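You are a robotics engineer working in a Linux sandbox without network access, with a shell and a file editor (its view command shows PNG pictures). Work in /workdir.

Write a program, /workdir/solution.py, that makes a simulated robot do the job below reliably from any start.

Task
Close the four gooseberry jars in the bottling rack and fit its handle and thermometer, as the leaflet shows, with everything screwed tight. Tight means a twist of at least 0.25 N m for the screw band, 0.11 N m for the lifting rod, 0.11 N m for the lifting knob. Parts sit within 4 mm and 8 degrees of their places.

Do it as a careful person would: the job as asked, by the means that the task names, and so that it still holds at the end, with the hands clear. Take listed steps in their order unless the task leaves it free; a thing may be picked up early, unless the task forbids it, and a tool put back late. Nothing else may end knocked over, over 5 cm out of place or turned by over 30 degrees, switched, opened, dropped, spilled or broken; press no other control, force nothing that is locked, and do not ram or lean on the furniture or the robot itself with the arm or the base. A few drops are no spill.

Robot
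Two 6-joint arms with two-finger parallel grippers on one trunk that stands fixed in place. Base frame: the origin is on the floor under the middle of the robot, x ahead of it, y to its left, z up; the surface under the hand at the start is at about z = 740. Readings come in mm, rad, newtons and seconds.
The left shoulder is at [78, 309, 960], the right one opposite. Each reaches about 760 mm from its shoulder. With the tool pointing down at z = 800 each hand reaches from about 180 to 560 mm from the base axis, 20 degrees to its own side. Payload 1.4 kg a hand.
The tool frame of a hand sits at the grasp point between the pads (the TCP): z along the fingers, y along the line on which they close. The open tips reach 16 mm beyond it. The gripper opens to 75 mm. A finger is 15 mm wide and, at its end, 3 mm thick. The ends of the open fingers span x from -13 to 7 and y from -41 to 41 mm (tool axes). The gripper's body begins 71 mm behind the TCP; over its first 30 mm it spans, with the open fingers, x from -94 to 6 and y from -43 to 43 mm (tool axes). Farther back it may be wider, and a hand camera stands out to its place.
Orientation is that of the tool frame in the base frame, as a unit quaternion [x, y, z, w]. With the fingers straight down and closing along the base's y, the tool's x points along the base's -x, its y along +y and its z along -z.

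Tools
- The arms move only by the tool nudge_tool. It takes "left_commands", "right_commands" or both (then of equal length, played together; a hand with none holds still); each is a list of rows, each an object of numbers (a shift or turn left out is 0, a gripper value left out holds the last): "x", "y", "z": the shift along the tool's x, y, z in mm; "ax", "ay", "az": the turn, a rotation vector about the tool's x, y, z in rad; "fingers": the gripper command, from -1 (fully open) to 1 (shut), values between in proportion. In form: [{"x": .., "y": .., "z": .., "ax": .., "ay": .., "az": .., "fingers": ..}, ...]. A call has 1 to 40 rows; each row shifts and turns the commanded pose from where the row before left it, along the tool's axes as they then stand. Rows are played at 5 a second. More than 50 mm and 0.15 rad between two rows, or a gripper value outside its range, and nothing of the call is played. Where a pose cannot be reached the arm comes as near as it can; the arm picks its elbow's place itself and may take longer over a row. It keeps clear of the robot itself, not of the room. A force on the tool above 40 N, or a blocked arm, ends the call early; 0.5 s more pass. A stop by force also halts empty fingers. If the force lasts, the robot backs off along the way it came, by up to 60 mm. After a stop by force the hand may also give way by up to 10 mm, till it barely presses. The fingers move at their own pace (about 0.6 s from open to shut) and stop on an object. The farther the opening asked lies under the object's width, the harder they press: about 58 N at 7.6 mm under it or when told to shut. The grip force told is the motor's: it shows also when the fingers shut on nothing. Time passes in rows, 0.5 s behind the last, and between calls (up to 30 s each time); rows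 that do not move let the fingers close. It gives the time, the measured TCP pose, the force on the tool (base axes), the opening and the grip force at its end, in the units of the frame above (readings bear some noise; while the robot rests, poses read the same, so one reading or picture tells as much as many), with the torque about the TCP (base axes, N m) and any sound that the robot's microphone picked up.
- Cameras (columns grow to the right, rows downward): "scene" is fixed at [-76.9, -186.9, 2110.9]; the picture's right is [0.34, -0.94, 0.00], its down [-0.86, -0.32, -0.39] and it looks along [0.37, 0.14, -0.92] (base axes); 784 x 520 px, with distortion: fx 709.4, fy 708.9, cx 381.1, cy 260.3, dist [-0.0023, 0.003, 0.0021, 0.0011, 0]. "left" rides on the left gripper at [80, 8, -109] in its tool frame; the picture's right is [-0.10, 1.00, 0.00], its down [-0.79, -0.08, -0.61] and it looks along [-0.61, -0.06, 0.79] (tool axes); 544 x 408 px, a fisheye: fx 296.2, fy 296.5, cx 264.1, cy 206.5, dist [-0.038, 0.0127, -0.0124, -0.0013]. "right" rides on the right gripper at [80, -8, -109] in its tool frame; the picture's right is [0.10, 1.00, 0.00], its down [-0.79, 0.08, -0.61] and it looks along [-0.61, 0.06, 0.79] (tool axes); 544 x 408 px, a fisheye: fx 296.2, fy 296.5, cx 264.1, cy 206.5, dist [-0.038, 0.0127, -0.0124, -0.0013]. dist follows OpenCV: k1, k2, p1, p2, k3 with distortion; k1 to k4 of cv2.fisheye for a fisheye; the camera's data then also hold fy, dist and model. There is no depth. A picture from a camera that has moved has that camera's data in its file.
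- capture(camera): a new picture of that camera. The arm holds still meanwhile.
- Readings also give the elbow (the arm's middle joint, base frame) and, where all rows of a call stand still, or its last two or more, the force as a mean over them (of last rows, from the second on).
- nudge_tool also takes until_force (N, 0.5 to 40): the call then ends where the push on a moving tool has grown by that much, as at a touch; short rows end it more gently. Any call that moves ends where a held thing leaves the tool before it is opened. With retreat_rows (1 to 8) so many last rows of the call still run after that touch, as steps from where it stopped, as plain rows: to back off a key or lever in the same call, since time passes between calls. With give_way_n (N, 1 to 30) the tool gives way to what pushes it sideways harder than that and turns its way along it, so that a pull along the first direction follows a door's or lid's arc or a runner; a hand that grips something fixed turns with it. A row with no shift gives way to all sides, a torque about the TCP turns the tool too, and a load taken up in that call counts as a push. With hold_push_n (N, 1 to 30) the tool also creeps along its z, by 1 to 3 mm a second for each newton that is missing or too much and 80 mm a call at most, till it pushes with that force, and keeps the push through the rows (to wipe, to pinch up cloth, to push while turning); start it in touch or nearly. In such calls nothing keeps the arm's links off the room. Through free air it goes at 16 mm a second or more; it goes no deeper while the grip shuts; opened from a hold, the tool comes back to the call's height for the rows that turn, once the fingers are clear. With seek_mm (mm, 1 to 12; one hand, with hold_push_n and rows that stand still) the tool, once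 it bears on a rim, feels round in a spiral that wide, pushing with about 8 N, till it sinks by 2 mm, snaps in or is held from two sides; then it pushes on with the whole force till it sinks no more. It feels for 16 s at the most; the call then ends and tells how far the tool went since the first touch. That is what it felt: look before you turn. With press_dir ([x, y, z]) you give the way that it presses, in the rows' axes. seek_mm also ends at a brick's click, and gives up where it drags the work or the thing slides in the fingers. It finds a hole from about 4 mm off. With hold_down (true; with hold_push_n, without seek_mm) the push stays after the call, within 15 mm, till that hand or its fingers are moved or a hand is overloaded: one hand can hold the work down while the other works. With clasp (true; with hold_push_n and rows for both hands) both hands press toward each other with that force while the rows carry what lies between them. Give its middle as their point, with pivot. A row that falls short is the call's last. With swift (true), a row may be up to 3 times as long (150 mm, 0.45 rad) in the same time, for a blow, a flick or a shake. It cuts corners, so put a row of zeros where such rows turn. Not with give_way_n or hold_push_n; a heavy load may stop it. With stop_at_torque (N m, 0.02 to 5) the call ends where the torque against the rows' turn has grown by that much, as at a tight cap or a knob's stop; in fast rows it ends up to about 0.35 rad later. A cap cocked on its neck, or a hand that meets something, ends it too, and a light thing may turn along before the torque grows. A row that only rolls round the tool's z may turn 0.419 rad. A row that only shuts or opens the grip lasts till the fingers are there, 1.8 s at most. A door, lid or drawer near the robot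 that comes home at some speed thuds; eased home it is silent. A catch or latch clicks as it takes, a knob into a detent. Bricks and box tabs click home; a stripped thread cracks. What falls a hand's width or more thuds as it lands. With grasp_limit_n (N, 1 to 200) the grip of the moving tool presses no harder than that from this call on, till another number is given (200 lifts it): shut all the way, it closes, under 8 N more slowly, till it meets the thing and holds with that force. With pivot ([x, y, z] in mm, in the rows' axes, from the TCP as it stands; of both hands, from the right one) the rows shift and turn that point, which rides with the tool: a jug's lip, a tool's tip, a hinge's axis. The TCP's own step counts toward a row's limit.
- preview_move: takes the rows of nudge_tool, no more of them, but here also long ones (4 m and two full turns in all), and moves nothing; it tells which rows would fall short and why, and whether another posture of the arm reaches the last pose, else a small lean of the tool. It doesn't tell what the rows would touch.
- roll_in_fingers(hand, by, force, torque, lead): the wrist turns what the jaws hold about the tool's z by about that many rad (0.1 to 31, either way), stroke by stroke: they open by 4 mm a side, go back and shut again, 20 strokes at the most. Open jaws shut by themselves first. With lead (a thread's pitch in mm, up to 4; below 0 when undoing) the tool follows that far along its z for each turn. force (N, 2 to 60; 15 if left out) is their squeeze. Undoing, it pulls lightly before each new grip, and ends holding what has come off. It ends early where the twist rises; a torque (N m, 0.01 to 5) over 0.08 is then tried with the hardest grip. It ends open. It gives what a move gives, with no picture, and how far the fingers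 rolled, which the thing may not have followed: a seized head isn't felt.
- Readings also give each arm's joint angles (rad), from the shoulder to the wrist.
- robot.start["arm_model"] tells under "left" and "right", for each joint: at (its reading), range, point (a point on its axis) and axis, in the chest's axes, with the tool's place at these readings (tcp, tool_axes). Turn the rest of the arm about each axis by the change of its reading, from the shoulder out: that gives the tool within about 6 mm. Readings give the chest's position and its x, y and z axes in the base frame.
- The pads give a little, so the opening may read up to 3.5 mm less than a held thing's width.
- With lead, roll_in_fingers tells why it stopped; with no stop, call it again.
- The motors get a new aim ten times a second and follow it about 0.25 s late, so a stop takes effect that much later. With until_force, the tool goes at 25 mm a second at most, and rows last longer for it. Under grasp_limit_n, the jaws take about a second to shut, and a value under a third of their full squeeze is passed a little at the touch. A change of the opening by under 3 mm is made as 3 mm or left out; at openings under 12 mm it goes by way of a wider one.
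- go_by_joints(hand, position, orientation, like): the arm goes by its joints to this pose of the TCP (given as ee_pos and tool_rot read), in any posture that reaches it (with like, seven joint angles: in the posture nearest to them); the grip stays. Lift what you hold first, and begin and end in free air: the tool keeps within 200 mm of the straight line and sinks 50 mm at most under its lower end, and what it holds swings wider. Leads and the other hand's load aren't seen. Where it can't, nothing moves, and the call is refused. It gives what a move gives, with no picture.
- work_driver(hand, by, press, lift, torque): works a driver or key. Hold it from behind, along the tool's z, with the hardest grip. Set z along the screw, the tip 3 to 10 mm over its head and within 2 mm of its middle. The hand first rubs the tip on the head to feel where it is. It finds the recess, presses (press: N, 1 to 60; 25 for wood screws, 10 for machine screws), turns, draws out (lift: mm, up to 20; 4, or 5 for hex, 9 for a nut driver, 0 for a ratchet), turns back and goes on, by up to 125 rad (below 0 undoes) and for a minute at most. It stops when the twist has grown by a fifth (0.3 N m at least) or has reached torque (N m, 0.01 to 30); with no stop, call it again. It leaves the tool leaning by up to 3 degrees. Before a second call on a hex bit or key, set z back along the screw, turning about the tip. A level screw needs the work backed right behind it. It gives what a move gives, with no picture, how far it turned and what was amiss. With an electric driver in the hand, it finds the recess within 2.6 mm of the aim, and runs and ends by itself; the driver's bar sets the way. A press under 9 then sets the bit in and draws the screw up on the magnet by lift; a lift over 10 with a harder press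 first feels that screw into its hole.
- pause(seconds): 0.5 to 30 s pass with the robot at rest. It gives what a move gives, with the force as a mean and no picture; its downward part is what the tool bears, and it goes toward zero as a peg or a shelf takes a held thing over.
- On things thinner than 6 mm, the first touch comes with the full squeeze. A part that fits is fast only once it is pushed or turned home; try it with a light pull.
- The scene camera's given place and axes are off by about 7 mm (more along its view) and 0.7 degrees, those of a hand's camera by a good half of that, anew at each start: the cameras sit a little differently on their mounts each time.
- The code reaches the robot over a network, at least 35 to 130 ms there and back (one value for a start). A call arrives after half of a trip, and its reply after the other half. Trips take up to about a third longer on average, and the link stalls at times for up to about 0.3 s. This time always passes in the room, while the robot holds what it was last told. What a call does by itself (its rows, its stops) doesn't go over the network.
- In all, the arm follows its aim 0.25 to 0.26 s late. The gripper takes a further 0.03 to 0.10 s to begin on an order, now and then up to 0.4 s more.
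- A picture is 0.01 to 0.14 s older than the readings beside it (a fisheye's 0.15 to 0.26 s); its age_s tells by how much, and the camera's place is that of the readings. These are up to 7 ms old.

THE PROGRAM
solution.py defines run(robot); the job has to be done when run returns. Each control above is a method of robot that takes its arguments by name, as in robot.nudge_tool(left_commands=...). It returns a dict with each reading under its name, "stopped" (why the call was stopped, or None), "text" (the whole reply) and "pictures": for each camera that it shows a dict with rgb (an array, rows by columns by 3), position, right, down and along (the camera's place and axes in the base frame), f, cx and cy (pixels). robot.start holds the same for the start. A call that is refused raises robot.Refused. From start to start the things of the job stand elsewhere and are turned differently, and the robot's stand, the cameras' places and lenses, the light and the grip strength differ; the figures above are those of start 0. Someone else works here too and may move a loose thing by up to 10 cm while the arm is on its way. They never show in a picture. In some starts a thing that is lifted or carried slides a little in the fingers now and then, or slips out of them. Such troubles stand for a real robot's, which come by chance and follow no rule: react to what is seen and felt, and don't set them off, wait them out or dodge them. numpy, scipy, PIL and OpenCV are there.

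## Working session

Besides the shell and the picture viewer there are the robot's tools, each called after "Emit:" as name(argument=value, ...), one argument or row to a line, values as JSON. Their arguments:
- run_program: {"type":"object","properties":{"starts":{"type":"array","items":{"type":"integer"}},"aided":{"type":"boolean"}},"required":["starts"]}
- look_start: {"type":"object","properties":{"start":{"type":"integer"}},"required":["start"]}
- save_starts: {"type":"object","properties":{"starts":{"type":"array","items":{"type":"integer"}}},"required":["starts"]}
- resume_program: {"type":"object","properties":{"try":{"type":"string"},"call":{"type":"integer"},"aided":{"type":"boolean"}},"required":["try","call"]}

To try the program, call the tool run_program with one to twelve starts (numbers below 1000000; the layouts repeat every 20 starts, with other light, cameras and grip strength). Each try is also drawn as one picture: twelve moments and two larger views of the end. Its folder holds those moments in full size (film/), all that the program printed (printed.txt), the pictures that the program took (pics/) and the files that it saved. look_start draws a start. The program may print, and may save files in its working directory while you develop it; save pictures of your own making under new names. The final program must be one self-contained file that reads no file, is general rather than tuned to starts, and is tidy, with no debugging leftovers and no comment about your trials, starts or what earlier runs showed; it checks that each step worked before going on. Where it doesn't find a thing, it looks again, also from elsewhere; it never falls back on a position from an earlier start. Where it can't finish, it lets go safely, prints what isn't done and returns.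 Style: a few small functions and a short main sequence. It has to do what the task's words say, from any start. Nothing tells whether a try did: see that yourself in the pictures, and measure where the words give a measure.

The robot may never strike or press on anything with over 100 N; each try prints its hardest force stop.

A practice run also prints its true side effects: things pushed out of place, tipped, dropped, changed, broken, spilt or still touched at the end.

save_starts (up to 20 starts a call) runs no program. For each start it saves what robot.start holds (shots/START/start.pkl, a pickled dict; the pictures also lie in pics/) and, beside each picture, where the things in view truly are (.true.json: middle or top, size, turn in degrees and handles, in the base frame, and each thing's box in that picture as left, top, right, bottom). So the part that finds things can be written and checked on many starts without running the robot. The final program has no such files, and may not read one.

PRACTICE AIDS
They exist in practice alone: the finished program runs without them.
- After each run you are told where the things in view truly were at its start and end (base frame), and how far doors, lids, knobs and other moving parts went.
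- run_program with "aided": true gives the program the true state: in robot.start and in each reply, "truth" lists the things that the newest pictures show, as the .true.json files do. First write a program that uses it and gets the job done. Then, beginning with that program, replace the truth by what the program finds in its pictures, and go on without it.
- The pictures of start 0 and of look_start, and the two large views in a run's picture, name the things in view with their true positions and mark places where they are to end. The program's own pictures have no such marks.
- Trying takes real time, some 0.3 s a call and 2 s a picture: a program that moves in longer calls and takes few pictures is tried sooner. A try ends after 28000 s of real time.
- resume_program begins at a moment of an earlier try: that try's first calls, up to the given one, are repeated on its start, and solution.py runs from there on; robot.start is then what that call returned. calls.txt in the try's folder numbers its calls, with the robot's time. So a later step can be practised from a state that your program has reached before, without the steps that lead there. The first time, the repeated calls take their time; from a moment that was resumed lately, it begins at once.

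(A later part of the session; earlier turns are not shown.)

```bash
cd /workdir; cat src/h_look.py src/i_work.py
```

```text
# ---------------------------------------------------------------- keeping track of things

class Missing(Trouble):
    """A part is not where it was thought to be."""


class Scene:
    """The arms, the rack, the loose parts, and the things that stay where they are."""

    def __init__(self, robot):
        self.arms = [Arm(robot, side) for side in ("left", "right")]
        self.rack, self.loose, self.fixed = None, [], []

    @property
    def things(self):
        return self.loose + self.fixed

    def under(self, thing):
        """The fixed things on a part's axis."""
        return [other for other in self.fixed if np.hypot(*(other.place - thing.place)[:2]) < 10]

    def around(self, thing, *spared):
        return [other for other in self.things if other not in (*self.under(thing), thing, *spared)]

    def rack_outline(self, eye):
        jars = [thing.place for thing in self.fixed if thing.kind is JAR]
        return rack_outline(eye, [np.argmin(np.linalg.norm(carry(self.rack, POCKETS) - jar, axis=1)) for jar in jars])

    def park(self, but=None):
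        for arm in self.arms:
            side = np.sign(arm.chain.points[0, 1])
            pose = frame([230, side * 480, TABLE + 230], pointing(side * 20))
            if arm is not but and np.linalg.norm(gap(arm.pose, pose)) > 40:
                travel(self, arm, pose)


def survey(scene, arm):
    """Views of the arm's half of the table, from above all that stands on it."""
    side, views = np.sign(arm.chain.points[0, 1]), []
    scene.park(but=arm)
    for reach, pitch, angle in [(375, 5, a) for a in (40, 13, -13, -40)] + [(260, -10, a) for a in (-48, -15, 20, 55)]:
        place = arm.chain.points[0] + spin(side * angle) @ [reach, 0, 0]
        travel(scene, arm, frame([*place[:2], TABLE + 235], pointing(0.8 * side * angle, pitch)), width=OPEN, rest=1)
        views.append(arm.look())
    return views


def take_stock(scene, views, wanted):
    """Add the wanted parts to the scene, and what they stand in."""
    for thing in find_things(views, scene.rack, wanted, scene.things):
        scene.loose.append(thing)
        if thing.kind in (RING, THERMOMETER) and thing.pose[2, 3] > BOARD + (6 if thing.kind is RING else -20):
            scene.fixed.append(Thing(PUCK if thing.kind is RING else HOLDER, thing.pose))


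def get_bearings(scene):
    """Calibrate both arms on the rack and find all the parts."""
    views, sightings = [], {}
    for arm in scene.arms:
        seen = survey(scene, arm)
        scene.rack = learn_arm(arm, seen, sightings)
        views += seen
    for view in views:
        view.place()
    scene.fixed = [Thing(kind, scene.rack @ frame(place))
                   for kind, place in [(POCKET, pocket) for pocket in POCKETS] + [(TUBE, SLEEVE), (STUD, 0 * UP)]]
    take_stock(scene, views, {kind: kind.count for kind in KINDS})


def stations(scene, arm, place, distances=(185, 220, 270)):
    """Two poses from which the camera sees a place from near by and from different sides."""
    axes = np.array([pointing(bearing(arm, place) + yaw, pitch) for yaw in range(-60, 61, 15) for pitch in range(-10, 51, 10)])
    poses = np.concatenate([aimed(arm, place, axes, distance) for distance in distances])
    sights = (poses @ arm.chain.mount)[:, :3, 3] - place
    things = [thing for thing in scene.things if thing is not arm.load]
    costs = strain(arm, poses, arm.shape(), things, spare=40) + np.linalg.norm(sights, axis=1) / 40
    apart = np.linalg.norm(unit(sights)[:, None] - unit(sights), axis=2)
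    pair = np.unravel_index(np.argmin(costs[:, None] + costs + 12 * np.maximum(0.55 - apart, 0)), apart.shape)
    return sorted(poses[list(pair)], key=lambda pose: np.linalg.norm(gap(arm.pose, pose) * [1, 1, 1, 150, 150, 150]))


def look_closely(scene, arm, place, *distances):
    views = []
    scene.park(but=arm)
    for pose in stations(scene, arm, place, *distances):
        travel(scene, arm, pose, width=None if arm.load else OPEN, rest=1)
        views.append(check_load(arm) if arm.load else arm.look())
    return views


def find_rack(scene, arm):
    """Look for the rack, which may have been moved, and move all that is in it along."""
    views = look_closely(scene, arm, scene.rack[:3, 3], (300, 350, 400))
    fits = []
    for view in views:
        for guess in (scene.rack, frame(rack_guess(view)[1][:3, 3], scene.rack[:3, :3])):
            pose = spot_rack(view, guess, 30, range(-30, 31, 6), outline=scene.rack_outline).pose
            level = frame(view.ground(view.pixels(pose[:3, 3]), TABLE), spin(heading(pose)))
            fits.append(fit_pose(views, level, scene.rack_outline, [8, 8, 0.3, 0.02, 0.02, 4], (8, 6, 4, 3, 2, 2)))
    best = max(fits, key=lambda fit: fit.count)
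    if best.share < 0.5:
        raise Trouble("the rack is not to be seen")
    for thing in scene.things:
        if np.abs(carry(inverse(scene.rack), thing.place)[:2]).max() < 85 and thing is not arm.load:
            thing.pose = best.pose @ inverse(scene.rack) @ thing.pose
    scene.rack = best.pose


def turn_to_flats(views, pose):
    """A jar's pose, turned about its axis to where its six sides show."""
    poses = [pose @ frame(axes=spin(yaw)) for yaw in range(-30, 30, 3)]
    return poses[np.argmax([np.max(slide(views, FLATS, pose)) for pose in poses])]


def refine(views, thing, shift=2.0, tilt=4.0):
    """Fit a part's pose to views; returns how well the last of them shows it."""
    fit = fit_pose(views, thing.pose, thing.kind.outline, [shift] * 3 + [tilt] * 3, (5, 4, 3, 2, 2), thing.kind.middle * UP)
    thing.pose = fit.pose
    return np.max(slide(views[-1:], thing.kind, thing.pose))


def inspect(scene, arm, thing):
    """Look at a loose part from near by and measure its pose; returns the views."""
    views = look_closely(scene, arm, thing.place)
    score, pose = max(match(views, thing.kind, thing.place, thing.kind.leans), best_match(views, thing.kind, [thing.pose]),
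                      key=lambda trial: trial[0])
    if score < 0.1:
        raise Missing(f"the {thing.kind.name} is not where it was")
    thing.pose = turn_to_flats(views, pose) if thing.kind is JAR else pose
    return views


def centred(held, hold):
    """A part's pose in the tool's frame after the fingers have closed on it."""
    grasp = inverse(min(hold.grasps.reshape(-1, 4, 4), key=lambda grasp: -np.trace(held[:3, :3] @ grasp[:3, :3])))
    tilt = np.arctan2(np.cross(grasp[:3, 2], held[:3, 2])[1], grasp[:3, 2] @ held[:3, 2])
    point = carry(held, hold.height * UP) * [1, 0, 1] + hold.pad * [0, 1, 0]
    return frame(point, turn([0, tilt, 0]) @ grasp[:3, :3]) @ frame(-hold.height * UP)


def check_load(arm):
    """Feel and see whether the part is still in the fingers, and how it sits there; returns the view, with the part masked."""
    thing, view = arm.load, arm.look()
    if abs(arm.width - arm.hold.width) > 3.5:
        raise Missing(f"the {thing.kind.name} has slipped out of the fingers")
    own = copy.copy(view)
    own.pose = arm.chain.true_mount()
    pivot = arm.hold.height * UP
    starts = [arm.held @ frame(pivot)]
    starts += [nudged(starts[0], np.r_[shift, 0, np.radians(tilt), 0]) for shift in -np.outer([0, 4], arm.held[:3, 2]) for tilt in (-10, 0, 10)][1:]
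    fits = [fit_pose([own], start @ frame(-pivot), thing.kind.outline, [1, 0.4, 1, 0.7, 3, 0.7], (6, 4, 3, 2, 2), pivot) for start in starts]
    best = max(fits, key=lambda fit: fit.share)
    arm.held = (best if best.share > 1.2 * fits[0].share else fits[0]).pose
    thing.pose = arm.pose @ arm.held
    hide(view, carry(thing.pose, thing.kind.hull), 2)
    return view


def rack_stands(scene, view):
    """Whether a view shows the rack where it is thought to be."""
    fit = fit_pose([view], scene.rack, scene.rack_outline, [2, 2, 0.7, 0.1, 0.1, 0.5], (5, 4, 3, 2, 2))
    return fit.share > 0.55


def aim_at(scene, view, seat):
    """Correct a seat's pose by what the view shows of the things that the part goes on."""
    base = seat.base
    if base.kind in (POCKET, STUD, TUBE):
        fit = fit_pose([view], scene.rack, scene.rack_outline, [1.5, 1.5, 0.7, 0.1, 0.1, 0.3], (5, 4, 3, 2, 2))
        pose = fit.pose @ inverse(scene.rack) @ base.pose
    else:
        fit = fit_pose([view], base.pose, base.kind.outline, [1, 1, 0.4, 0.1, 0.1, 0.1], (5, 4, 3, 2, 2), base.kind.middle * UP)
        pose = fit.pose
    return shifted(seat.pose, pose[:3, 3] - base.pose[:3, 3]) if fit.share > 0.3 else seat.pose


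# ---------------------------------------------------------------- handling the parts

class Fitting:
    """How a part goes on its base: the height of its foot when let go, how far it sinks in on the way there,
    how much farther it is screwed, and the twist at which the screwing ends."""

    def __init__(self, base, height, depth, thread=0, twist=0):
        self.base, self.height, self.depth, self.thread, self.twist = base, height, depth, thread, twist


FITTINGS = {JAR: Fitting(POCKET, 8, 20), RING: Fitting(JAR, 70, 3), LID: Fitting(JAR, 65, 8), BAND: Fitting(JAR, 64, 12, 6, 0.45),
            THERMOMETER: Fitting(TUBE, 8, 42), ROD: Fitting(STUD, 27, 6.3, 8, 0.2), KNOB: Fitting(ROD, 115, 6, 6, 0.2)}
TRIES = [(0, 0), (1.4, 0), (-1.4, 0), (0, 1.3), (0, -1.3), (2.8, 0), (-2.8, 0), (1.6, 1.5), (-1.6, -1.5), (1.6, -1.5), (-1.6, 1.5)]


class Seat:
    """The place where a part belongs."""

    def __init__(self, kind, base):
        self.kind, self.base, self.fitting = kind, base, FITTINGS[kind]

    @property
    def pose(self):
        return self.base.pose @ frame(self.fitting.height * UP)


def hover(thing, hold):
    """How far over a grasp the fingertips are clear of the part."""
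    return max(thing.top - carry(thing.pose, hold.height * UP)[2] + 15, 25)


def approach(arm, goal):
    """Bring the open fingers down round a part."""
    arm.glide(over(goal, 19), step=12)
    arm.lower(over(goal, [12, 5.5, 0]))
    arm.settle(goal, 1.5, 3)


def reach_for(scene, arm, thing, hold, grasp, views):
    """Go over a part, make sure that it is still there, and lower the fingers round it."""
    scene.park(but=arm)
    travel(scene, arm, over(thing.pose @ grasp, hover(thing, hold)), width=hold.opening, rest=1)
    if refine([view for view in views if view.chain is arm.chain] + [arm.look()], thing, tilt=2.0) < -0.02:
        raise Missing(f"the {thing.kind.name} has been moved")
    goal = thing.pose @ grasp
    approach(arm, over(goal, 3) if hold is WALL else goal)
    if hold is WALL:
        arm.glide(over(goal, -2), step=4)


def take(scene, leg, thing, views):
    arm, hold = leg.arm, leg.hold
    reach_for(scene, arm, thing, hold, leg.grasp, views)
    arm.grip(0, grasp_limit_n=hold.force)
    if abs(arm.width - hold.width) > 2.5:
        let_go(arm, hold)
        raise Trouble(f"the fingers did not get the {thing.kind.name}")
    arm.load, arm.hold, arm.held = thing, hold, centred(inverse(arm.pose) @ thing.pose, hold)
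    arm.glide(over(arm.pose, 38 if thing.kind is THERMOMETER else 14), step=8)
    arm.glide(reachable(arm, shifted(arm.pose, 12 * UP)), rest=1)
    check_load(arm)


def let_go(arm, hold):
    """Open the fingers and draw them up clear of the part."""
    arm.follow([arm.pose], width=11 if hold is WALL else hold.opening, rest=2)
    arm.load = None
    arm.glide(over(arm.pose, 12), step=8)
    arm.glide(reachable(arm, over(arm.pose, 35)), step=15, width=OPEN if hold is WALL else None, rest=1)


def carry_over(scene, arm, end, height):
    """Bring the held part to that height over a pose; returns how it is to be turned there."""
    spins = frame(axes=np.array([spin(yaw) for yaw in arm.hold.yaws]))
    goals = end @ spins @ inverse(arm.held)
    costs = strain(arm, goals, hand_shape(arm.hold.opening), scene.around(Thing(arm.load.kind, end), arm.load), FITTINGS[arm.load.kind].depth + 8)
    if costs.min() == np.inf:
        raise Trouble(f"the {arm.load.kind.name} cannot be put down as it is held")
    travel(scene, arm, shifted(goals[costs.argmin()], height * UP), rest=1)
    return spins[costs.argmin()]


def press(arm, goal, height):
    """Lower the hand softly toward a height over a goal; returns the height that it has got to."""
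    arm.glide(shifted(goal, height * UP), step=4, rest=1)
    return arm.pose[2, 3] - goal[2, 3]


def push_home(arm, goal, depth):
    """Lower a part into its seat; where it stops on the rim, lift it and try a little to the side."""
    level = spin(heading(goal))
    for offset in TRIES:
        aim = shifted(goal, level @ [*offset, 0])
        arm.glide(shifted(aim, (depth + (17 if offset == TRIES[0] else 11)) * UP), step=12, rest=1)
        arm.lower(shifted(aim, np.outer(depth + np.array([10, 4] if offset == TRIES[0] else [4]), UP)))
        if (depth < 12 or press(arm, aim, depth - 7) < depth - 3.5) and press(arm, aim, -2) < max(2.5, min(depth / 2, 4)):
            return
        arm.glide(shifted(arm.pose, (aim[2, 3] + depth + 5 - arm.pose[2, 3]) * UP), step=8)
    raise Trouble(f"the {arm.load.kind.name} does not go in")


def put_in(scene, arm, seat):
    thing, depth = arm.load, seat.fitting.depth
    height = max(depth + 32, max(other.top for other in scene.fixed if other.kind in (POCKET, JAR, LID)) + 12 - seat.pose[2, 3])
    turned, view = carry_over(scene, arm, seat.pose, height), check_load(arm)
    if not rack_stands(scene, view):
        find_rack(scene, arm)
        turned, view = carry_over(scene, arm, seat.pose, height), check_load(arm)
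    goal = aim_at(scene, view, seat) @ turned @ inverse(arm.held)
    if thing.kind is RING:
        goal = shifted(goal, depth * UP)
        depth = 0
    push_home(arm, goal, depth)
    thing.pose = seat.pose
    let_go(arm, arm.hold)


def put_down(scene, arm, end):
    """Stand the held part on the table or on a board."""
    thing = arm.load
    turned = carry_over(scene, arm, end, 30)
    check_load(arm)
    goal = end @ turned @ inverse(arm.held)
    arm.lower(shifted(goal, np.outer([18, 7], UP)))
    for height in (-4, -8, -13):
        if press(arm, goal, height) > height + 2.5:
            break
    thing.pose = arm.pose @ arm.held
    let_go(arm, arm.hold)


def landing_leg(scene, ring):
    """A short hop for a ring, from its puck to a free place on the board."""
    middle = np.mean([thing.place for thing in scene.fixed if thing.kind in (PUCK, HOLDER)], 0)
    spots = free_spots(scene, ring, ring.place, 90, 6, 27)
    room = np.min([other.covers(spots) for other in scene.things], 0)
    costs = np.linalg.norm(spots - ring.place, axis=1) + 0.25 * np.linalg.norm(spots - middle, axis=1) - 2 * np.minimum(room, 36)
    end = frame(spots[costs.argmin()], ring.pose[:3, :3])
    return cheapest(Leg(arm, ACROSS, end, sum(strains(scene, arm, ACROSS, pose, ring, 25) for pose in (ring.pose, end)),
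                        np.zeros(ACROSS.grasps.shape[:2])) for arm in scene.arms)


def hop(scene, ring, views):
    """Lift a ring off its puck and drop it close by, before it can creep out of the fingers."""
    leg = landing_leg(scene, ring)
    arm = leg.arm
    reach_for(scene, arm, ring, ACROSS, leg.grasp, views)
    start, way = arm.pose, leg.end[:3, 3] - ring.pose[:3, 3]
    arm.grip(39.5, grasp_limit_n=ACROSS.force)
    steps = [share * way * [1, 1, 0] + height * UP for share, height in ((0, 26), (0.5, 26), (1, 22), (1, 4), (1, 2))]
    arm.follow(shifted(start, np.array(steps)), width=42.8)
    ring.pose = leg.end
    let_go(arm, ACROSS)


def widest_stroke(scene, thing, pose):
    """An arm and its tool poses for a long, easy, clockwise turn of a part."""
    hold, best = HOLDS[thing.kind][0], (np.inf,)
    for arm in scene.arms:
        costs = worst = strains(scene, arm, hold, pose, thing, 12)
        for count in range(2, 26):
            worst = np.maximum(worst, np.roll(costs, count - 1, 1))
            pitch, first = np.unravel_index(worst.argmin(), worst.shape)
            if worst.min() + 40 / count < best[0]:
                best = worst.min() + 40 / count, arm, pose @ hold.grasps[pitch, first - np.arange(count)]
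    if best[0] == np.inf:
        raise Trouble(f"no hand can turn the {thing.kind.name}")
    return best[1:]


def stroke(arm, poses, hold, twist):
    """Grip, turn till the twist has grown by that much, and go back open; returns the angle turned and whether it has."""
    arm.settle(poses[0], 1.5, 2)
    arm.grip(0, grasp_limit_n=200)
    if abs(arm.width - hold.width) > 3.5:
        let_go(arm, hold)
        raise Missing("the part to be screwed is not between the fingers")
    stopped = not arm.follow(shifted(poses[1:], (arm.pose[2, 3] - poses[0, 2, 3] - 2) * UP), stop_at_torque=twist)
    reached = np.argmin([np.linalg.norm(gap(arm.pose, pose)[3:]) for pose in poses])
    arm.follow([arm.pose], width=hold.opening - 4, rest=1)
    arm.follow(poses[reached::-1])
    return reached * hold.yaws[1], stopped


def tighten(scene, thing, seat):
    """Screw a part down till two strokes in a row end at its twist."""
    hold = HOLDS[thing.kind][0]
    end = shifted(thing.pose, -seat.fitting.thread * UP)
    arm, poses = widest_stroke(scene, thing, end)
    scene.park(but=arm)
    travel(scene, arm, over(poses[0], hover(thing, hold) + seat.fitting.thread), width=hold.opening)
    approach(arm, poses[0])
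    total, stops = 0, 0
    while stops < 2 and total < (1500 if thing.kind is BAND else 3600):
        angle, stopped = stroke(arm, poses, hold, seat.fitting.twist)
        total, stops = total + angle + 5, stops + 1 if stopped else 0
    thing.pose = end
    let_go(arm, hold)
    if stops < 2:
        raise Trouble(f"the {thing.kind.name} does not get tight")
    return arm


def check_seated(arm, thing):
    """Look whether a part sits where it was put."""
    seen = Thing(thing.kind, thing.pose)
    score = refine([arm.look()], seen, 1.5, 3.0)
    if score < 0 or np.linalg.norm(seen.place - thing.place) > 3.5 or lean(seen.pose) > 6:
        raise Trouble(f"the {thing.kind.name} does not sit right")


def on_puck(scene, thing):
    return thing.kind is RING and any(other.kind is PUCK for other in scene.under(thing))


def nearer_arm(scene, thing):
    return min(scene.arms, key=lambda arm: np.linalg.norm(thing.place - arm.chain.points[0]))


def bring(scene, thing, seat):
    """Take a part one step nearer to its seat; True once it is in."""
    leg = landing_leg(scene, thing) if on_puck(scene, thing) else direct_leg(scene, thing, thing.pose, seat)
    views = inspect(scene, leg.arm if leg.cost < np.inf else nearer_arm(scene, thing), thing)
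    if on_puck(scene, thing):
        hop(scene, thing, views)
        return False
    leg = direct = direct_leg(scene, thing, thing.pose, seat)
    if direct.cost == np.inf:
        leg = cheapest([direct] + relay_leg(scene, thing, seat))
    if leg.cost == np.inf:
        raise Trouble(f"no hand can take the {thing.kind.name}")
    take(scene, leg, thing, views)
    if leg is not direct:
        put_down(scene, leg.arm, leg.end)
        return False
    put_in(scene, leg.arm, seat)
    check_seated(leg.arm, thing)
    return True
```

```bash
cd /workdir; cat src/j_job.py dev/hooks.py dev/tap.py dev/lib.py build.py dev/sub.py; cat /tmp/cfg.py
```

```text
# ---------------------------------------------------------------- the job

def search_again(scene, kind):
    """Look over the table for the parts of a kind that are unaccounted for."""
    views = [view for arm in scene.arms for view in survey(scene, arm)]
    known = sum(thing.kind is kind for thing in scene.things)
    take_stock(scene, views, {other: kind.count - known if other is kind else 0 for other in KINDS})


def easiest(scene, seat):
    """The loose part that is best brought to a seat."""
    if not any(thing.kind is seat.kind for thing in scene.loose):
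        search_again(scene, seat.kind)
    things = [thing for thing in scene.loose if thing.kind is seat.kind]
    if not things:
        raise Trouble(f"no {seat.kind.name} is to be seen")
    return min(things, key=lambda thing: min(direct_leg(scene, thing, thing.pose, seat).cost, 99))


def free_hands(scene):
    """Stand what a hand still holds on the table."""
    for arm in scene.arms:
        if arm.load and abs(arm.width - arm.hold.width) < 3.5:
            spots = free_spots(scene, arm.load, arm.pose[:3, 3], 240, 20, 50)
            put_down(scene, arm, frame(min(spots, key=lambda spot: np.linalg.norm(spot - arm.chain.points[0]))))
        arm.load = None


def install(scene, seat):
    """Fetch a part, fit it and screw it tight; what goes wrong is tried again."""
    thing = None
    for _ in range(8):
        try:
            thing = thing or easiest(scene, seat)
            if bring(scene, thing, seat):
                if seat.fitting.twist:
                    check_seated(tighten(scene, thing, seat), thing)
                scene.loose.remove(thing)
                scene.fixed.append(thing)
                return
        except Trouble as trouble:
            print(f"Trying again: {trouble}.")
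            free_hands(scene)
            if isinstance(trouble, Missing):
                scene.loose.remove(thing)
                thing = None
    raise Trouble(f"a {seat.kind.name} could not be fitted")


def run(robot):
    scene = Scene(robot)
    try:
        get_bearings(scene)
        for kind in KINDS:
            for base in [thing for thing in scene.fixed if thing.kind is FITTINGS[kind].base]:
                install(scene, Seat(kind, base))
        print("All done.")
    except (Trouble, robot.Refused) as trouble:
        print(f"Not finished: {trouble}.")
    scene.park()
# ---- development tracing
import os,re,traceback,io
cv2.setNumThreads(1)
np.set_printoptions(precision=1,suppress=True,linewidth=200)
TAP=None;SCENE=None;LASTFIT=[]
START=int(re.search(r'start(\d+)',os.getcwd()).group(1)) if 'start' in os.getcwd() else -1
TRACE=open('trace.txt','w') if START>=0 else None
def log(*a): _print(f'{TAP.n:4d} {TAP.clock:5.0f}',*a,flush=True,file=TRACE)
import builtins;_print=builtins.print
def print(*a): log('>>>',*a)
def dg(a,b): g=gap(a,b);return f'{g[:3]}{np.degrees(g[3:])}'
def hook(f):
    name=f.__name__.rstrip('_');orig=globals()[name];globals()[name]=lambda *a,**k:f(orig,*a,**k)
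_look=Arm.look
def _look2(self):
    v=_look(self);v.n=TAP.n
    TAP.put(dict(kind='view',side=self.side,pose=v.pose,tool=v.tool,angles=v.angles,width=float(self.width),errors=self.chain.errors,mount=self.chain.true_mount(),tag=traceback.extract_stack()[-2].name))
    return v
Arm.look=_look2
_send=Arm.send
def _send2(self,rows,**o):
    r=_send(self,rows,**o);t=self.reply['text']
    extra=[l for l in t.split('\n') if 'sound' in l]
    if extra or not r and 'torque grew' not in t: log('   !',self.side,self.reply['stopped'],extra,[l[:150] for l in t.split('\n') if 'reach' in l],self.pose[:3,3])
    return r
Arm.send=_send2
def note(what,**k): TAP.put(dict(kind='note',what=what,**k))
def truth(kind,place):
    l=[t for t in TAP.truth or [] if kind.name in t['name'] and np.hypot(*(np.array(t['centre'][:2])-place[:2]))<30]
    return ' '.join(f"truth{t['centre']}{t['foot_top_z'][0]} y{t['yaw']} t{t['tilt']}" for t in l)
@hook
def fit_pose_(o,*a,**k):
    f=o(*a,**k);LASTFIT.append(f);del LASTFIT[:-10];return f
@hook
def get_bearings_(o,s):
    o(s);log('rack',s.rack[:2,3],round(heading(s.rack),1),'cpu',round(time.process_time()),' '.join(f'{t.kind.name[:3]}({t.place[0]:.0f},{t.place[1]:.0f},{lean(t.pose):.0f})' for t in s.loose))
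@hook
def inspect_(o,s,arm,t):
    p=t.place;n=TAP.n
    try: V=o(s,arm,t)
    except Trouble: note('inspect',part=t.kind.name,pose=t.pose,ok=False);raise
    note('inspect',part=t.kind.name,pose=t.pose,ok=True,views=[v.n for v in V])
    log('inspect',t.kind.name,arm.side[0],t.pose[:3,3],f'lean {lean(t.pose):.1f} yaw {wrapped(heading(t.pose),60):.0f} moved',t.place-p,f'score {np.max(slide(V,t.kind,t.pose)):.2f}',truth(t.kind,t.place));return V
@hook
def refine_(o,V,t,*a,**k):
    p=t.pose@frame(t.kind.middle*UP);r=o(V,t,*a,**k);note('refine',part=t.kind.name,pose=t.pose,views=[v.n for v in V],by=traceback.extract_stack()[-3].name,score=r)
    log('  refine',dg(p,t.pose@frame(t.kind.middle*UP)),f'score {r:.2f} share {LASTFIT[-1].share:.2f}',truth(t.kind,t.place));return r
@hook
def reach_for_(o,s,arm,t,hold,grasp,V):
    o(s,arm,t,hold,grasp,V);log('  at',arm.side[0],f'pitch {180-lean(grasp):.0f}',dg(t.pose@grasp,arm.pose),'F',arm.force)
@hook
def check_load_(o,arm):
    P=frame(arm.hold.height*UP);h=arm.held
    try: v=o(arm)
    except Trouble: log('  load lost w',arm.width);raise
    note('load',part=arm.load.kind.name,pose=arm.load.pose,views=[v.n],held=arm.held)
    log('  load w',arm.width,'pad',carry(arm.held,arm.hold.height*UP),dg(h@P,arm.held@P),'shares',np.array([100*f.share for f in LASTFIT[-6:]]).astype(int));return v
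@hook
def aim_at_(o,s,v,seat):
    r=o(s,v,seat);note('aim',part=seat.base.kind.name,pose=shifted(seat.base.pose,r[:3,3]-seat.pose[:3,3]),views=[v.n]);log('  aim',seat.pose[:3,3],r[:3,3]-seat.pose[:3,3],f'share {LASTFIT[-1].share:.2f}');return r
@hook
def press_(o,arm,goal,h):
    m=gap(goal,arm.pose)[:3];r=o(arm,goal,h);log(f'   press {h:.0f} from',m,'to',gap(goal,arm.pose)[:3],'F',arm.force,'w',arm.width);return r
STROKES=[]
@hook
def stroke_(o,arm,poses,hold,tw):
    f=arm.follow;info=[]
    def follow(p,**k):
        z=arm.pose[2,3];r=f(p,**k)
        if 'stop_at_torque' in k: info.append(f'{arm.pose[2,3]-z:.1f}/{float(arm.torque[2]):.2f}')
        return r
    arm.follow=follow
    try: r=o(arm,poses,hold,tw)
    finally: del arm.follow
    STROKES.append(f"{r[0]:.0f}{'S' if r[1] else ''}:{info[0]}");return r
@hook
def tighten_(o,*a):
    del STROKES[:]
    try: return o(*a)
    finally: log('  strokes',' '.join(STROKES))
@hook
def widest_stroke_(o,*a):
    r=o(*a);log('  stroke',r[0].side[0],f'pitch {180-lean(r[1][0]):.0f} n {len(r[1])}');return r
@hook
def rack_stands_(o,s,v):
    r=o(s,v);f=LASTFIT[-1];log('  rack',dg(s.rack,f.pose),f'share {f.share:.2f} count {f.count:.0f}');return r
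@hook
def find_rack_(o,s,arm):
    p=s.rack;o(s,arm);log('  RACK found',dg(p,s.rack),[round(f.share,2) for f in LASTFIT[-4:]])
class Pick(pickle.Pickler):
    def persistent_id(s,x):
        if x is TAP: return 'tap'
        if isinstance(x,Kind): return 'kind:'+x.name
def state(s): return dict(rack=s.rack,loose=[(t.kind.name,t.pose) for t in s.loose],fixed=[(t.kind.name,t.pose) for t in s.fixed],arms={a.side:dict(errors=a.chain.errors,seat=a.chain.seat,sag=a.sag,way=a.way,slack=a.slack,aim=a.aim) for a in s.arms})
@hook
def install_(o,s,seat):
    note('state',part=seat.kind.name,**state(s));log('==',seat.kind.name,'cpu',round(time.process_time()))
    if seat.kind.name in SKIP.get(START,SKIP.get(None,())): return
    try: o(s,seat)
    except Trouble as e:
        log('FAILED',e)
        if not GO_ON: raise
SKIP={};GO_ON=True
@hook
def run_(o,robot):
    global TAP
    TAP=Tap(robot);o(TAP);log('end cpu',round(time.process_time()))
# development-only recorder: wraps the robot and logs every call without the pixels
import pickle,time
class Tap:
    def __init__(s,robot):
        s._r=robot;s.start=robot.start;s.Refused=robot.Refused;s.f=open('log.pkl','wb');s.n=0;s.truth=robot.start.get('truth');s.clock=robot.start.get('clock',0)
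        s.put(dict(kind='start',reply=s.strip(robot.start)))
    def strip(s,r):
        r=dict(r)
        if r.get('pictures'): r['pictures']={c:{k:v for k,v in p.items() if k!='rgb'} for c,p in r['pictures'].items()}
        return r
    def put(s,d): d['n']=s.n;pickle.dump(d,s.f);s.f.flush()
    def __getattr__(s,name):
        def call(**kw):
            r=getattr(s._r,name)(**kw);s.n+=1
            if r.get('truth'): s.truth=r['truth']
            s.clock=r.get('clock',s.clock)
            s.put(dict(kind=name,args=kw,reply=s.strip(r)));return r
        return call
def readlog(run):
    f=open(f'/workdir/runs/{run}/log.pkl','rb');L=[]
    while True:
        try: L.append(pickle.load(f))
        except Exception: return L
import os
os.environ.setdefault('OMP_NUM_THREADS','1');os.environ.setdefault('OPENBLAS_NUM_THREADS','1')
import glob,pickle,sys,json,time
for _f in sorted(glob.glob('/workdir/src/[a-y]_*.py')): exec(compile(open(_f).read(),_f,'exec'))
cv2.setNumThreads(1)
np.set_printoptions(precision=2,suppress=True,linewidth=200)
from mont import mont
from tap import Tap,readlog
def load(run): return pickle.load(open(f'/workdir/runs/{run}/log.pkl','rb'))
_look=Arm.look
def _look2(self):
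    v=_look(self)
    if isinstance(self.robot,Tap):
        v.n=self.robot.n
        self.robot.put(dict(kind='view',side=self.side,pose=v.pose,tool=v.tool,angles=v.angles,width=float(self.width),errors=self.chain.errors,mount=self.chain.true_mount(),tag=getattr(self.robot,'tag','') if 'tag' in self.robot.__dict__ else ''))
    return v
Arm.look=_look2
def picfiles(run):
    return [f for f in sorted(glob.glob(f'/workdir/runs/{run}/pics/*.png'),key=lambda f:int(os.path.basename(f).split('_')[0])) if not os.path.basename(f).startswith('000')]
def views(run,L=None,only=None):
    L=L or readlog(run);out=[];files=picfiles(run);k=-1;CH={h:Chain(L[0]['reply'],h) for h in('left','right')}
    ncap=sum(d['kind']=='capture' for d in L);files=files[len(files)-ncap:]
    for i,d in enumerate(L):
        if d['kind']=='capture': k+=1;c=d
        if d['kind']=='view' and (only is None or only(d)):
            p=dict(c['reply']['pictures'][d['side']]);assert d['side'] in files[k],(files[k],d['side'])
            p['rgb']=cv2.imread(files[k])[...,::-1]
            v=View(p,CH[d['side']],d['angles']);v.__dict__.update({k:d[k] for k in('pose','tool','angles','width','errors','tag','n','side','mount')});v.file=files[k];v.raw=p['rgb'];v.truth=c['reply'].get('truth');hide_hand(v,v.width);out.append(v)
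    return out
def resumed(robot,run,upto=10**9):
    L=readlog(run);now=robot.start;print('resume keys',[k for k in now if not k.startswith(('left','right'))])
    robot=Tap(robot);robot.start=L[0]['reply'];A={h:Arm(robot,h) for h in('left','right')}
    robot.f.seek(0);robot.f.truncate();robot.put(L[0])
    for d in L:
        if d['n']>upto: break
        if d['kind']=='view': A[d['side']].chain.errors=d['errors']
    r=robot.pause(seconds=.5)
    for a in A.values(): a.note(r);a.aim=a.read
    return robot,A,L
class Zoom:
    """upright pinhole crop of a view about a 3D point; half = half width in mm at the point"""
    def __init__(s,v,point,half=45,size=560,gamma=1,up=UP):
        point=np.asarray(point,float);z=unit(point-v.eye);x=np.cross(z,up)
        if np.linalg.norm(x)<.15: x=-v.pose[:3,0]-z*(z@-v.pose[:3,0])
        x=unit(x);y=np.cross(z,x);s.R=np.c_[x,y,z];s.eye=v.eye;s.f=size/2/half*np.linalg.norm(point-v.eye);s.c=size/2;s.v=v
        g=np.stack(np.meshgrid(np.arange(size),np.arange(size)),-1)
        px=v.pixels(s.eye+s.rays(g)*100)
        im=cv2.remap(np.ascontiguousarray(v.raw),np.float32(px),None,cv2.INTER_CUBIC)
        if gamma!=1: im=np.uint8(255*(im/255.)**gamma)
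        s.im=np.ascontiguousarray(im[...,::-1])
    def rays(s,g):
        g=np.asarray(g,float);return unit(np.concatenate([(g-s.c)/s.f,np.ones(g.shape[:-1]+(1,))],-1))@s.R.T
    def px(s,P):
        l=(np.asarray(P,float)-s.eye)@s.R;return l[...,:2]/l[...,2:]*s.f+s.c
    def dots(s,P,col=(0,0,255),r=1):
        for p in s.px(np.reshape(P,(-1,3))):
            if np.abs(p).max()<5000: cv2.circle(s.im,tuple(np.round(p*16).astype(int).tolist()),int(r*16),col,-1,cv2.LINE_AA,4)
        return s
    def ring(s,pose,r,z,col=(0,0,255),n=36): return s.dots(carry(pose,compass(n)*r+z*UP),col)
    def text(s,t): cv2.putText(s.im,str(t),(3,14),0,.5,(0,0,255),1);return s
def show(zs,cols=3,out='/tmp/m.png'): mont([z.im if hasattr(z,'im') else z for z in zs],out,cols,False)
def tri(eyes,rays):
    A=sum(np.eye(3)-np.outer(r,r) for r in rays);b=sum((np.eye(3)-np.outer(r,r))@e for e,r in zip(eyes,rays));P=np.linalg.solve(A,b)
    return P,[np.linalg.norm(np.cross(P-e,r)) for e,r in zip(eyes,rays)]
def drawn(v,kind,T,half=40,size=400,gamma=1,centre=None,reach=2):
    z=Zoom(v,carry(T,[0,0,kind.stack[:,1:].mean() if centre is None else centre]),half,size,gamma)
    e=kind.outline(carry(inverse(T),v.eye));e,px,n,w=find_edges(v,T,e,reach);p0=v.pixels(carry(T,e.points));ok=(w>.3)&(np.abs(((px-p0)*n).sum(1))<.8)
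    z.dots(carry(T,e.points[ok]),(255,0,0),1.3).dots(carry(T,e.points[~ok]),(0,0,255),1.3);return z
KD={k.name:k for k in KINDS+(POCKET,TUBE,STUD,FLATS)}
def notes(run,what=None,part=None,L=None):
    return [d for d in L or readlog(run) if d['kind']=='note' and (what is None or d['what']==what) and (part is None or d.get('part')==part)]
def viewmap(run,L=None,ns=None):
    return {v.n:v for v in views(run,L,None if ns is None else (lambda d:d['n'] in ns))}
def track(run,side,L=None):
    """list of (n, rows, aim poses, read pose, reply, args) per nudge of that arm"""
    L=L or readlog(run);rd=lambda r:frame(r[side+'_ee_pos'],Rotation.from_quat(r[side+'_tool_rot']).as_matrix());aim=rd(L[0]['reply']);out=[]
    for d in L:
        if d['kind']=='nudge_tool' and side+'_commands' in d['args']:
            aims=[aim]
            for row in d['args'][side+'_commands']:
                s=[row.get(k,0) for k in ROW_KEYS];aim=aim@frame(s[:3],turn(s[3:]));aims.append(aim)
            r=d['reply'];out.append((d['n'],np.array(aims),rd(r),r,d['args']))
            if r['stopped'] or 'out of reach' in r['text']: aim=rd(r)
    return out
"""build.py [dev]: concatenate src/*.py into solution.py (dev: with the tracing hooks)."""
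import glob,sys
text=''.join(open(f).read() for f in sorted(glob.glob('/workdir/src/[a-y]_*.py')))
if len(sys.argv)>1:
    text+='\n\n'+open('/workdir/dev/tap.py').read()+'\n'+open('/workdir/dev/hooks.py').read()
    for f in sys.argv[2:]: text+='\n'+open(f).read()
open('/workdir/solution.py','w').write(text);print(len(text.split('\n')),'lines')
def sub(p,*pairs):
    s=open('/workdir/'+p).read()
    for a,b in zip(pairs[::2],pairs[1::2]):
        assert a in s,(p,a)
        s=s.replace(a,b)
    open('/workdir/'+p,'w').write(s)
def cut(p,a,b,new):
    s=open('/workdir/'+p).read();i=s.index(a);j=s.index(b,i) if b else len(s)
    open('/workdir/'+p,'w').write(s[:i]+new+s[j:])
SKIP={4:('jar','ring','lid','band'),13:('jar','ring','lid','band'),9:('ring',)}
```

```bash
cd /workdir; cut -c1-260 runs/038_start4/trace.txt | grep -v '^.*== \(jar\|ring\|lid\|band\)'; echo ------; cut -c1-260 runs/038_start13/trace.txt | grep -v '^.*== \(jar\|ring\|lid\|band\)'
```

```text
  66   138 rack [410.1  45.4] -0.4 cpu 36 rin(511,230,2) rin(436,231,2) rin(362,231,3) rin(286,231,0) lid(437,305,7) lid(255,90,1) lid(362,306,1) lid(547,450,8) ban(263,-31,3) ban(434,-246,3) ban(513,-236,3) ban(354,-256,5) jar(552,35,1) jar(614,-129,1) jar(43
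  66   138 == thermometer cpu 36
  71   177 inspect thermometer l [516.6 379.1 747.3] lean 1.0 yaw 0 moved [ 2.3 -0.4 -0.4] score 0.17 truth[510.0, 385.0, 821.0]750.0 y-90.0 t0
  73   180   refine [ 0.2 -0.3  0.2][ 0.  -0.1  0. ] score 0.12 share 0.50 truth[510.0, 385.0, 821.0]750.0 y-90.0 t0
  78   186   at l pitch 15 [-0.8 -0.3 -1.1][-0.2  0.1  0.2] F [-1.2 -0.3 -1.4]
  82   190   load w 15.6 pad [ 0.3 -0.2 10.3] [ 0.1 -0.2 -0.2][ 0.3  0.9 -0.1] shares [57 57 40 39 62 52]
  84   194   load w 15.6 pad [-0.3  0.  10. ] [-0.6  0.2 -0.3][ 0.   0.3 -0. ] shares [64 64 45 51 59 39]
  84   194   rack [ 2.  -1.9  0.3][-0.  -0.   0.2] share 0.52 count 37
  86   197   load w 15.6 pad [ 0.2 -0.  10.3] [ 0.5 -0.1  0.3][ 0.1 -0.3 -0. ] shares [51 51 50 54 55 47]
  88   201   load w 15.6 pad [-0.2 -0.   9.8] [-0.4 -0.  -0.5][-0.3  0.3  0.1] shares [65 65 46 49 54 40]
  88   201   RACK found [-0.3 -1.3  0.2][-0.   0.   0.1] [np.float64(0.74), np.float64(0.74), np.float64(0.8), np.float64(0.74)]
  90   204   load w 15.6 pad [-0.1  0.1  9.6] [ 0.1  0.1 -0.2][ 0.1  0.1 -0. ] shares [69 69 43 47 63 43]
  90   204   aim [485.2  43.8 748.2] [0. 0. 0.] share 0.09
  94   209    press 35 from [-0.2 -0.  44.4] to [ 0.9  0.2 36.7] F [ 4.4 -3.4  1. ] w 15.6
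  95   212    press -2 from [ 0.9  0.2 36.7] to [0.7 0.4 0.9] F [ 0.8 -1.1  1.6] w 15.6
  99   216   refine [ 0.2  1.4 -0.4][-0.4  1.8  0. ] score 0.16 share 0.52 truth[486.0, 51.0, 820.0]748.0 y-135.0 t0
  99   216 == rod cpu 39
 103   224 inspect rod l [363.5 380.1 748. ] lean 0.3 yaw 0 moved [ 0.6 -0.3 -1.5] score 0.28 
 105   228   refine [ 0.  -0.  -0.2][0. 0. 0.] score 0.26 share 0.65 
 109   233   at l pitch 0 [-0.6 -0.   0.2][-0.2  0.  -0.2] F [-0.3  0.8 -0.2]
 113   237   load w 19.0 pad [-0.8  0.  10. ] [-0.2  0.   0.3][ 0.3 -1.   0. ] shares [61 61 26 34 57 30]
 115   241   load w 19.0 pad [-1.5  0.   9.9] [-0.7 -0.  -0.1][-0.  1.  0.] shares [59 59 32 37 52 45]
 115   241   rack [-0.1  1.1 -0.1][-0.  -0.  -0.2] share 0.73 count 78
 115   241   aim [409.8  44.1 767.2] [-0.1  1.1 -0.1] share 0.73
 119   246    press -2 from [-1.6  0.5  9.6] to [-0.6  0.5  7.2] F [ 1.4 -1.6  4.2] w 19.0
 123   251    press -2 from [-0.   0.3 12. ] to [-0.4  0.6  6.4] F [-0.5  0.   2.4] w 19.0
 127   256    press -2 from [-0.7  0.8  8.3] to [ 0.1 -0.2  1.1] F [0.2 0.9 0.2] w 19.0
 131   260   refine [ 0.8  0.7 -0.4][0.4 0.9 0. ] score 0.25 share 0.63 
 131   260   stroke l pitch 0 n 25
 205   464   strokes 180:-1.4/0.02 180:-0.3/0.02 180:-0.2/0.03 180:-0.7/0.07 180:-0.2/0.03 180:0.1/0.04 180:-0.2/0.03 180:-0.3/0.03 180:-0.1/0.04 180:0.2/0.02 180:-0.6/0.00 180:-0.4/0.18 8S:-0.4/-0.11 8S:-0.1/-0.12
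 206   464   refine [-0.5  0.6  0.2][-0.1 -0.1 -0. ] score 0.24 share 0.64 
 206   464 == knob cpu 43
 210   473 inspect knob l [478.6 442.3 738.1] lean 4.4 yaw 0 moved [ 3.6  0.6 -2.1] score 0.37 
 212   476   refine [0.2 0.1 0. ][ 0.2  0.  -0. ] score 0.34 share 0.58 
 216   481   at l pitch 5 [-0.9  0.4  0.4][-0.   0.1 -0. ] F [-0.1 -0.1 -0.2]
 220   485   load w 37.1 pad [-0.7 -0.1  9.5] [ 0.2 -0.1 -0.2][-0.2 -1.2  0. ] shares [66 66 34 42 18 49]
 222   490   load w 36.7 pad [0.6 0.1 9.4] [ 1.3  0.2 -0.1][-0.1 -1.1  0. ] shares [78 78 35 59 54 32]
 222   490   rack [ 0.6  1.1 -0.1][-0.  -0.  -0.1] share 0.58 count 71
 222   490   aim [409.8  44.1 874.2] [1.6 1.2 0. ] share 0.62
 226   496    press -2 from [-0.5 -1.4 12.8] to [-0.9 -1.1 11.8] F [ 0.7 -1.9  7.8] w 36.7
 230   501    press -2 from [ 0.4  0.6 12.6] to [-0.   0.6 11.4] F [ 1.4 -1.6  8.2] w 36.7
 234   506    press -2 from [-0.8  0.5 12.4] to [-0.8  0.5 11.5] F [ 2.2 -2.   8.6] w 36.7
 238   510    press -2 from [ 0.5 -0.5 12.7] to [ 0.5 -0.7 11.4] F [ 3.2 -1.5  8.3] w 36.7
 242   515    press -2 from [-0.1 -0.4 12.7] to [-0.1 -0.4 11.3] F [ 1.4 -1.5  7. ] w 36.7
 246   520    press -2 from [ 0.   0.  12.6] to [-0.9 -0.3  7.3] F [ 3.  -0.8  5.5] w 36.7
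 250   524    press -2 from [-3.2  2.6 12.3] to [-3.7  3.   7.4] F [ 1.6 -1.7  8. ] w 36.7
 254   529    press -2 from [ 2.4 -2.5 12.7] to [ 2.2 -2.5 11.1] F [ 1.1 -1.3  7.3] w 36.7
 258   534    press -2 from [ 1.3 -1.4 12.9] to [ 1.6 -0.6 11.2] F [ 2.2 -2.8  7.5] w 36.7
 262   539    press -2 from [ 0.1  0.4 12. ] to [-0.   0.5 11.1] F [ 2.2 -2.2  7.6] w 36.7
 266   544    press -2 from [-0.6  0.8 12. ] to [-1.   1.2 10.4] F [ 0.4 -0.8  6.3] w 36.7
 267   545 >>> Trying again: the knob does not go in.
 269   549   load w 36.7 pad [ 1.1  0.1 10.2] [0.5 0.  0.8][ 0.1  0.7 -0. ] shares [90 90 77 41 63 49]
 272   553    press -4 from [-0.4 -0.6  9.6] to [-1.3 -0.7  6.8] F [ 0.6 -2.6  6.9] w 36.7
 279   563 inspect knob l [280.2 -93.2 757.6] lean 77.2 yaw 7 moved [ 13.4   5.4 -13.3] score 0.14 
 282   574   refine [-1.1  0.7 -0.1][6.3 0.8 0.2] score 0.38 share 0.51 
 289   582   at r pitch 50 [0.5 1.  1.9][ 0.6 -0.1  0. ] F [-0.4  0.6  3. ]
 293   590 >>> Trying again: the fingers did not get the knob.
 297   598 inspect knob r [278.1 -92.4 767.4] lean 85.2 yaw 7 moved [-0.8 -0.3  7.4] score 0.21 
 299   605   refine [ 0. -0.  0.][ 0.  0. -0.] score 0.15 share 0.29 
 303   609   at r pitch 50 [-0.9 -0.6 -0.2][-0.2  0.2  0.1] F [ 0.4 -0.1  0. ]
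 307   617 >>> Trying again: the fingers did not get the knob.
 311   625 inspect knob r [278.1 -92.9 767.5] lean 84.8 yaw 7 moved [-0.  -0.4  0.2] score 0.19 
 313   632   refine [ 0.1 -0.  -0.1][-0.1 -0.  -0. ] score 0.14 share 0.32 
 317   637   at r pitch 50 [0.5 0.5 0.1][ 0.2 -0.2 -0.1] F [0.  0.4 0.3]
 321   645 >>> Trying again: the fingers did not get the knob.
 325   653 inspect knob r [280.9 -92.4 763.9] lean 85.1 yaw 7 moved [ 2.8  0.5 -3.6] score 0.19 
 327   660   refine [-0.2  0.   0.7][-0.  -0.  -0.1] score 0.18 share 0.37 
 331   665   at r pitch 55 [-1.1 -0.7  0.8][-0.2  0.3  0.1] F [0.1 0.1 0.9]
 335   672 >>> Trying again: the fingers did not get the knob.
 339   680 inspect knob r [278.8 -92.7 765.1] lean 84.5 yaw 7 moved [-1.9 -0.2  0.7] score 0.19 
 341   688   refine [-0.  -0.  -0.1][-0. -0.  0.] score 0.13 share 0.31 
 346   694   at r pitch 50 [ 0.4  0.  -0. ][0. 0. 0.] F [0.4 0.5 0.6]
 350   701 >>> Trying again: the fingers did not get the knob.
 354   709 inspect knob r [277.6 -97.3 777.2] lean 76.9 yaw 0 moved [14.1 12.6 14.6] score 0.21 
 356   714   refine [ 0.1  0.3 -0. ][ 0.   0.1 -0.1] score -0.04 share 0.26 
 356   714 >>> Trying again: the knob has been moved.
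 393   767 inspect knob r [248.9 -79.  774. ] lean 169.4 yaw -0 moved [2.5 2.3 2. ] score 0.35 
 393   767 >>> Trying again: no hand can take the knob.
 393   767 FAILED a knob could not be fitted
 393   767 >>> All done.
 394   777 end cpu 65
------
  66   140 rack [454.7 -54.6] -0.7 cpu 37 rin(558,143,1) rin(408,143,1) rin(483,143,2) rin(334,143,1) lid(484,217,2) lid(408,218,4) lid(498,384,6) lid(279,308,3) ban(488,-327,4) ban(383,-415,2) ban(569,-327,3) ban(408,-327,3) jar(581,-221,2) jar(601,-122,0) ja
  66   140 == thermometer cpu 37
  71   177 inspect thermometer l [561.3 291.9 746.8] lean 1.2 yaw 0 moved [ 0.6  0.9 -1. ] score 0.22 truth[560.0, 285.0, 821.0]750.0 y-90.0 t0
  73   179   refine [-0.  -0.1 -0. ][0.2 0.  0. ] score 0.08 share 0.46 truth[560.0, 285.0, 821.0]750.0 y-90.0 t0
  77   184   at l pitch 35 [-0.6 -0.2 -0.4][-0.2  0.1 -0. ] F [-0.3  0.2  0.2]
  81   188   load w 16.0 pad [-0.9 -0.   9.9] [-0.2 -0.  -0.3][-0.1  7.8  0. ] shares [42 42 51 29 40 50]
  83   191   load w 16.0 pad [-1.   0.   9.6] [-0.1  0.  -0.3][ 0.  0. -0.] shares [57 57 53 64 49 52]
  83   191   rack [ 0.   0.6 -0.1][0.  0.  0.1] share 1.00 count 12
  83   191   aim [530.1 -55.5 748. ] [ 0.   0.6 -0.1] share 1.00
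  87   196    press 35 from [-0.6  0.5 44.8] to [ 0.5 -1.1 38.1] F [ 0.8 -0.6 -0.3] w 16.0
  88   198    press -2 from [ 0.5 -1.1 38.1] to [ 2.8 -3.1  4.1] F [ 1.1 -0.6  1.8] w 16.0
  92   204    press 35 from [ 1.2 -0.2 51.2] to [ 1.2  0.6 40.1] F [ 3.5 -2.4  1.1] w 16.0
  96   208    press 35 from [ 0.1  0.8 43.6] to [ 1.8 -0.3 34. ] F [ 4.2 -2.8 -0.1] w 16.0
  97   211    press -2 from [ 1.8 -0.3 34. ] to [ 2.9 -1.5  3.6] F [ 0.5 -0.2  0.2] w 16.0
 101   214   refine [ 0.1 -1.   1. ][-0.7 -1.   0. ] score -0.11 share 0.29 
 101   214 >>> Trying again: the thermometer does not sit right.
 106   227 >>> Trying again: the thermometer is not where it was.
 143   271 >>> Trying again: the thermometer is not where it was.
 180   315 >>> Trying again: the thermometer is not where it was.
 217   359 >>> Trying again: the thermometer is not where it was.
 254   405 >>> Trying again: the thermometer is not where it was.
 291   451 >>> Trying again: the thermometer is not where it was.
 329   499 >>> Trying again: the thermometer is not where it was.
 329   499 FAILED a thermometer could not be fitted
 329   499 == rod cpu 51
 334   511 inspect rod l [408.  292.3 749.7] lean 0.1 yaw 0 moved [ 0.4 -0.3  0.2] score 0.29 
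 336   514   refine [ 0.   0.1 -0.3][ 0.2 -0.   0. ] score 0.31 share 0.68 
 340   518   at l pitch 20 [0.7 0.2 0.7][ 0.2 -0.1 -0. ] F [ 1.6 -0.8  0.9]
 344   522   load w 19.2 pad [ 0.4  0.  10.1] [-0.8  0.  -0.3][ 0.2 -0.7 -0.1] shares [67 67 39 52 51 31]
 346   526   load w 19.2 pad [0.4 0.  9.9] [ 0.1  0.  -0.2][-0.  -0.2  0. ] shares [68 68 48 48 54 35]
 346   526   rack [ 1.6  1.1 -0.2][0.  0.  0.3] share 0.85 count 100
 346   526   aim [454.7 -54.6 767. ] [ 1.6  1.1 -0.1] share 0.84
 350   530    press -2 from [-0.6  0.8  9.1] to [ 0.1 -0.2  1.6] F [-0.7  0.4  0.2] w 19.2
 354   534   refine [1.1 0.7 0.1][-1.1 -0.2  0. ] score 0.17 share 0.59 
 354   534   stroke r pitch 5 n 24
 431   729   strokes 172:-0.2/0.02 172:-1.1/0.04 172:-0.7/0.06 172:-0.4/0.01 172:-1.0/0.03 172:-0.5/0.07 172:-0.9/0.03 172:-1.1/0.06 172:-0.3/0.06 172:-1.1/0.07 172:-0.4/0.07 172:-1.2/-0.02 90S:-0.3/-0.08 0S:0.1/-0.10
 432   729   refine [1.1 1.3 0.4][-0.6  0.5 -0. ] score 0.20 share 0.65 
 432   729 == knob cpu 55
 437   741 inspect knob l [423.8 429.3 740.9] lean 3.0 yaw -0 moved [0.6 0.3 0.6] score 0.36 
 439   744   refine [-0.1  0.3  0.4][ 0.8 -0.3  0. ] score 0.35 share 0.50 
 443   748   at l pitch 25 [-0.9 -0.2  0. ][-0.1  0.3  0.1] F [-0.2 -0.3 -0.2]
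 447   752   load w 37.0 pad [ 0.2 -0.  13.9] [ 0.2 -0.   3. ][ 0.3  5.9 -0.2] shares [39 39 32 36 32 52]
 449   757   load w 37.0 pad [ 0.1 -0.1 13.8] [-0.1 -0.1 -0.1][ 0.4 -0.9 -0.2] shares [61 61 43 25 12 29]
 449   757   rack [-0.9  1.5 -0.5][0.  0.  0.3] share 0.75 count 67
 449   757   aim [454.7 -54.6 874. ] [ 0.5  1.  -0. ] share 0.65
 453   762    press -2 from [0.2 0.8 8.5] to [0.7 0.3 2.9] F [ 0.3 -0.4  3.4] w 37.0
 457   765   refine [0.5 0.4 0.7][ 3.3  1.6 -0. ] score 0.32 share 0.51 
 457   765   stroke r pitch 15 n 18
 560   994   strokes 128:-1.1/0.04 128:-0.4/0.05 128:-1.1/0.09 128:-1.0/0.05 128:-0.7/0.05 128:-0.8/0.00 128:-0.1/0.07 128:-1.2/0.05 128:-0.5/0.09 128:-0.2/0.09 128:-0.9/0.06 128:-0.3/0.10 128:-0.8/0.04 128:-0.8/0.09 128:-0.8/0.06 128:-0.6/0.07 128:-0.5/0.19 0
 561   994   refine [1.1 0.8 0.3][-1.6  1.   0. ] score 0.37 share 0.56 
 561   994 >>> All done.
 562   999 end cpu 58
```

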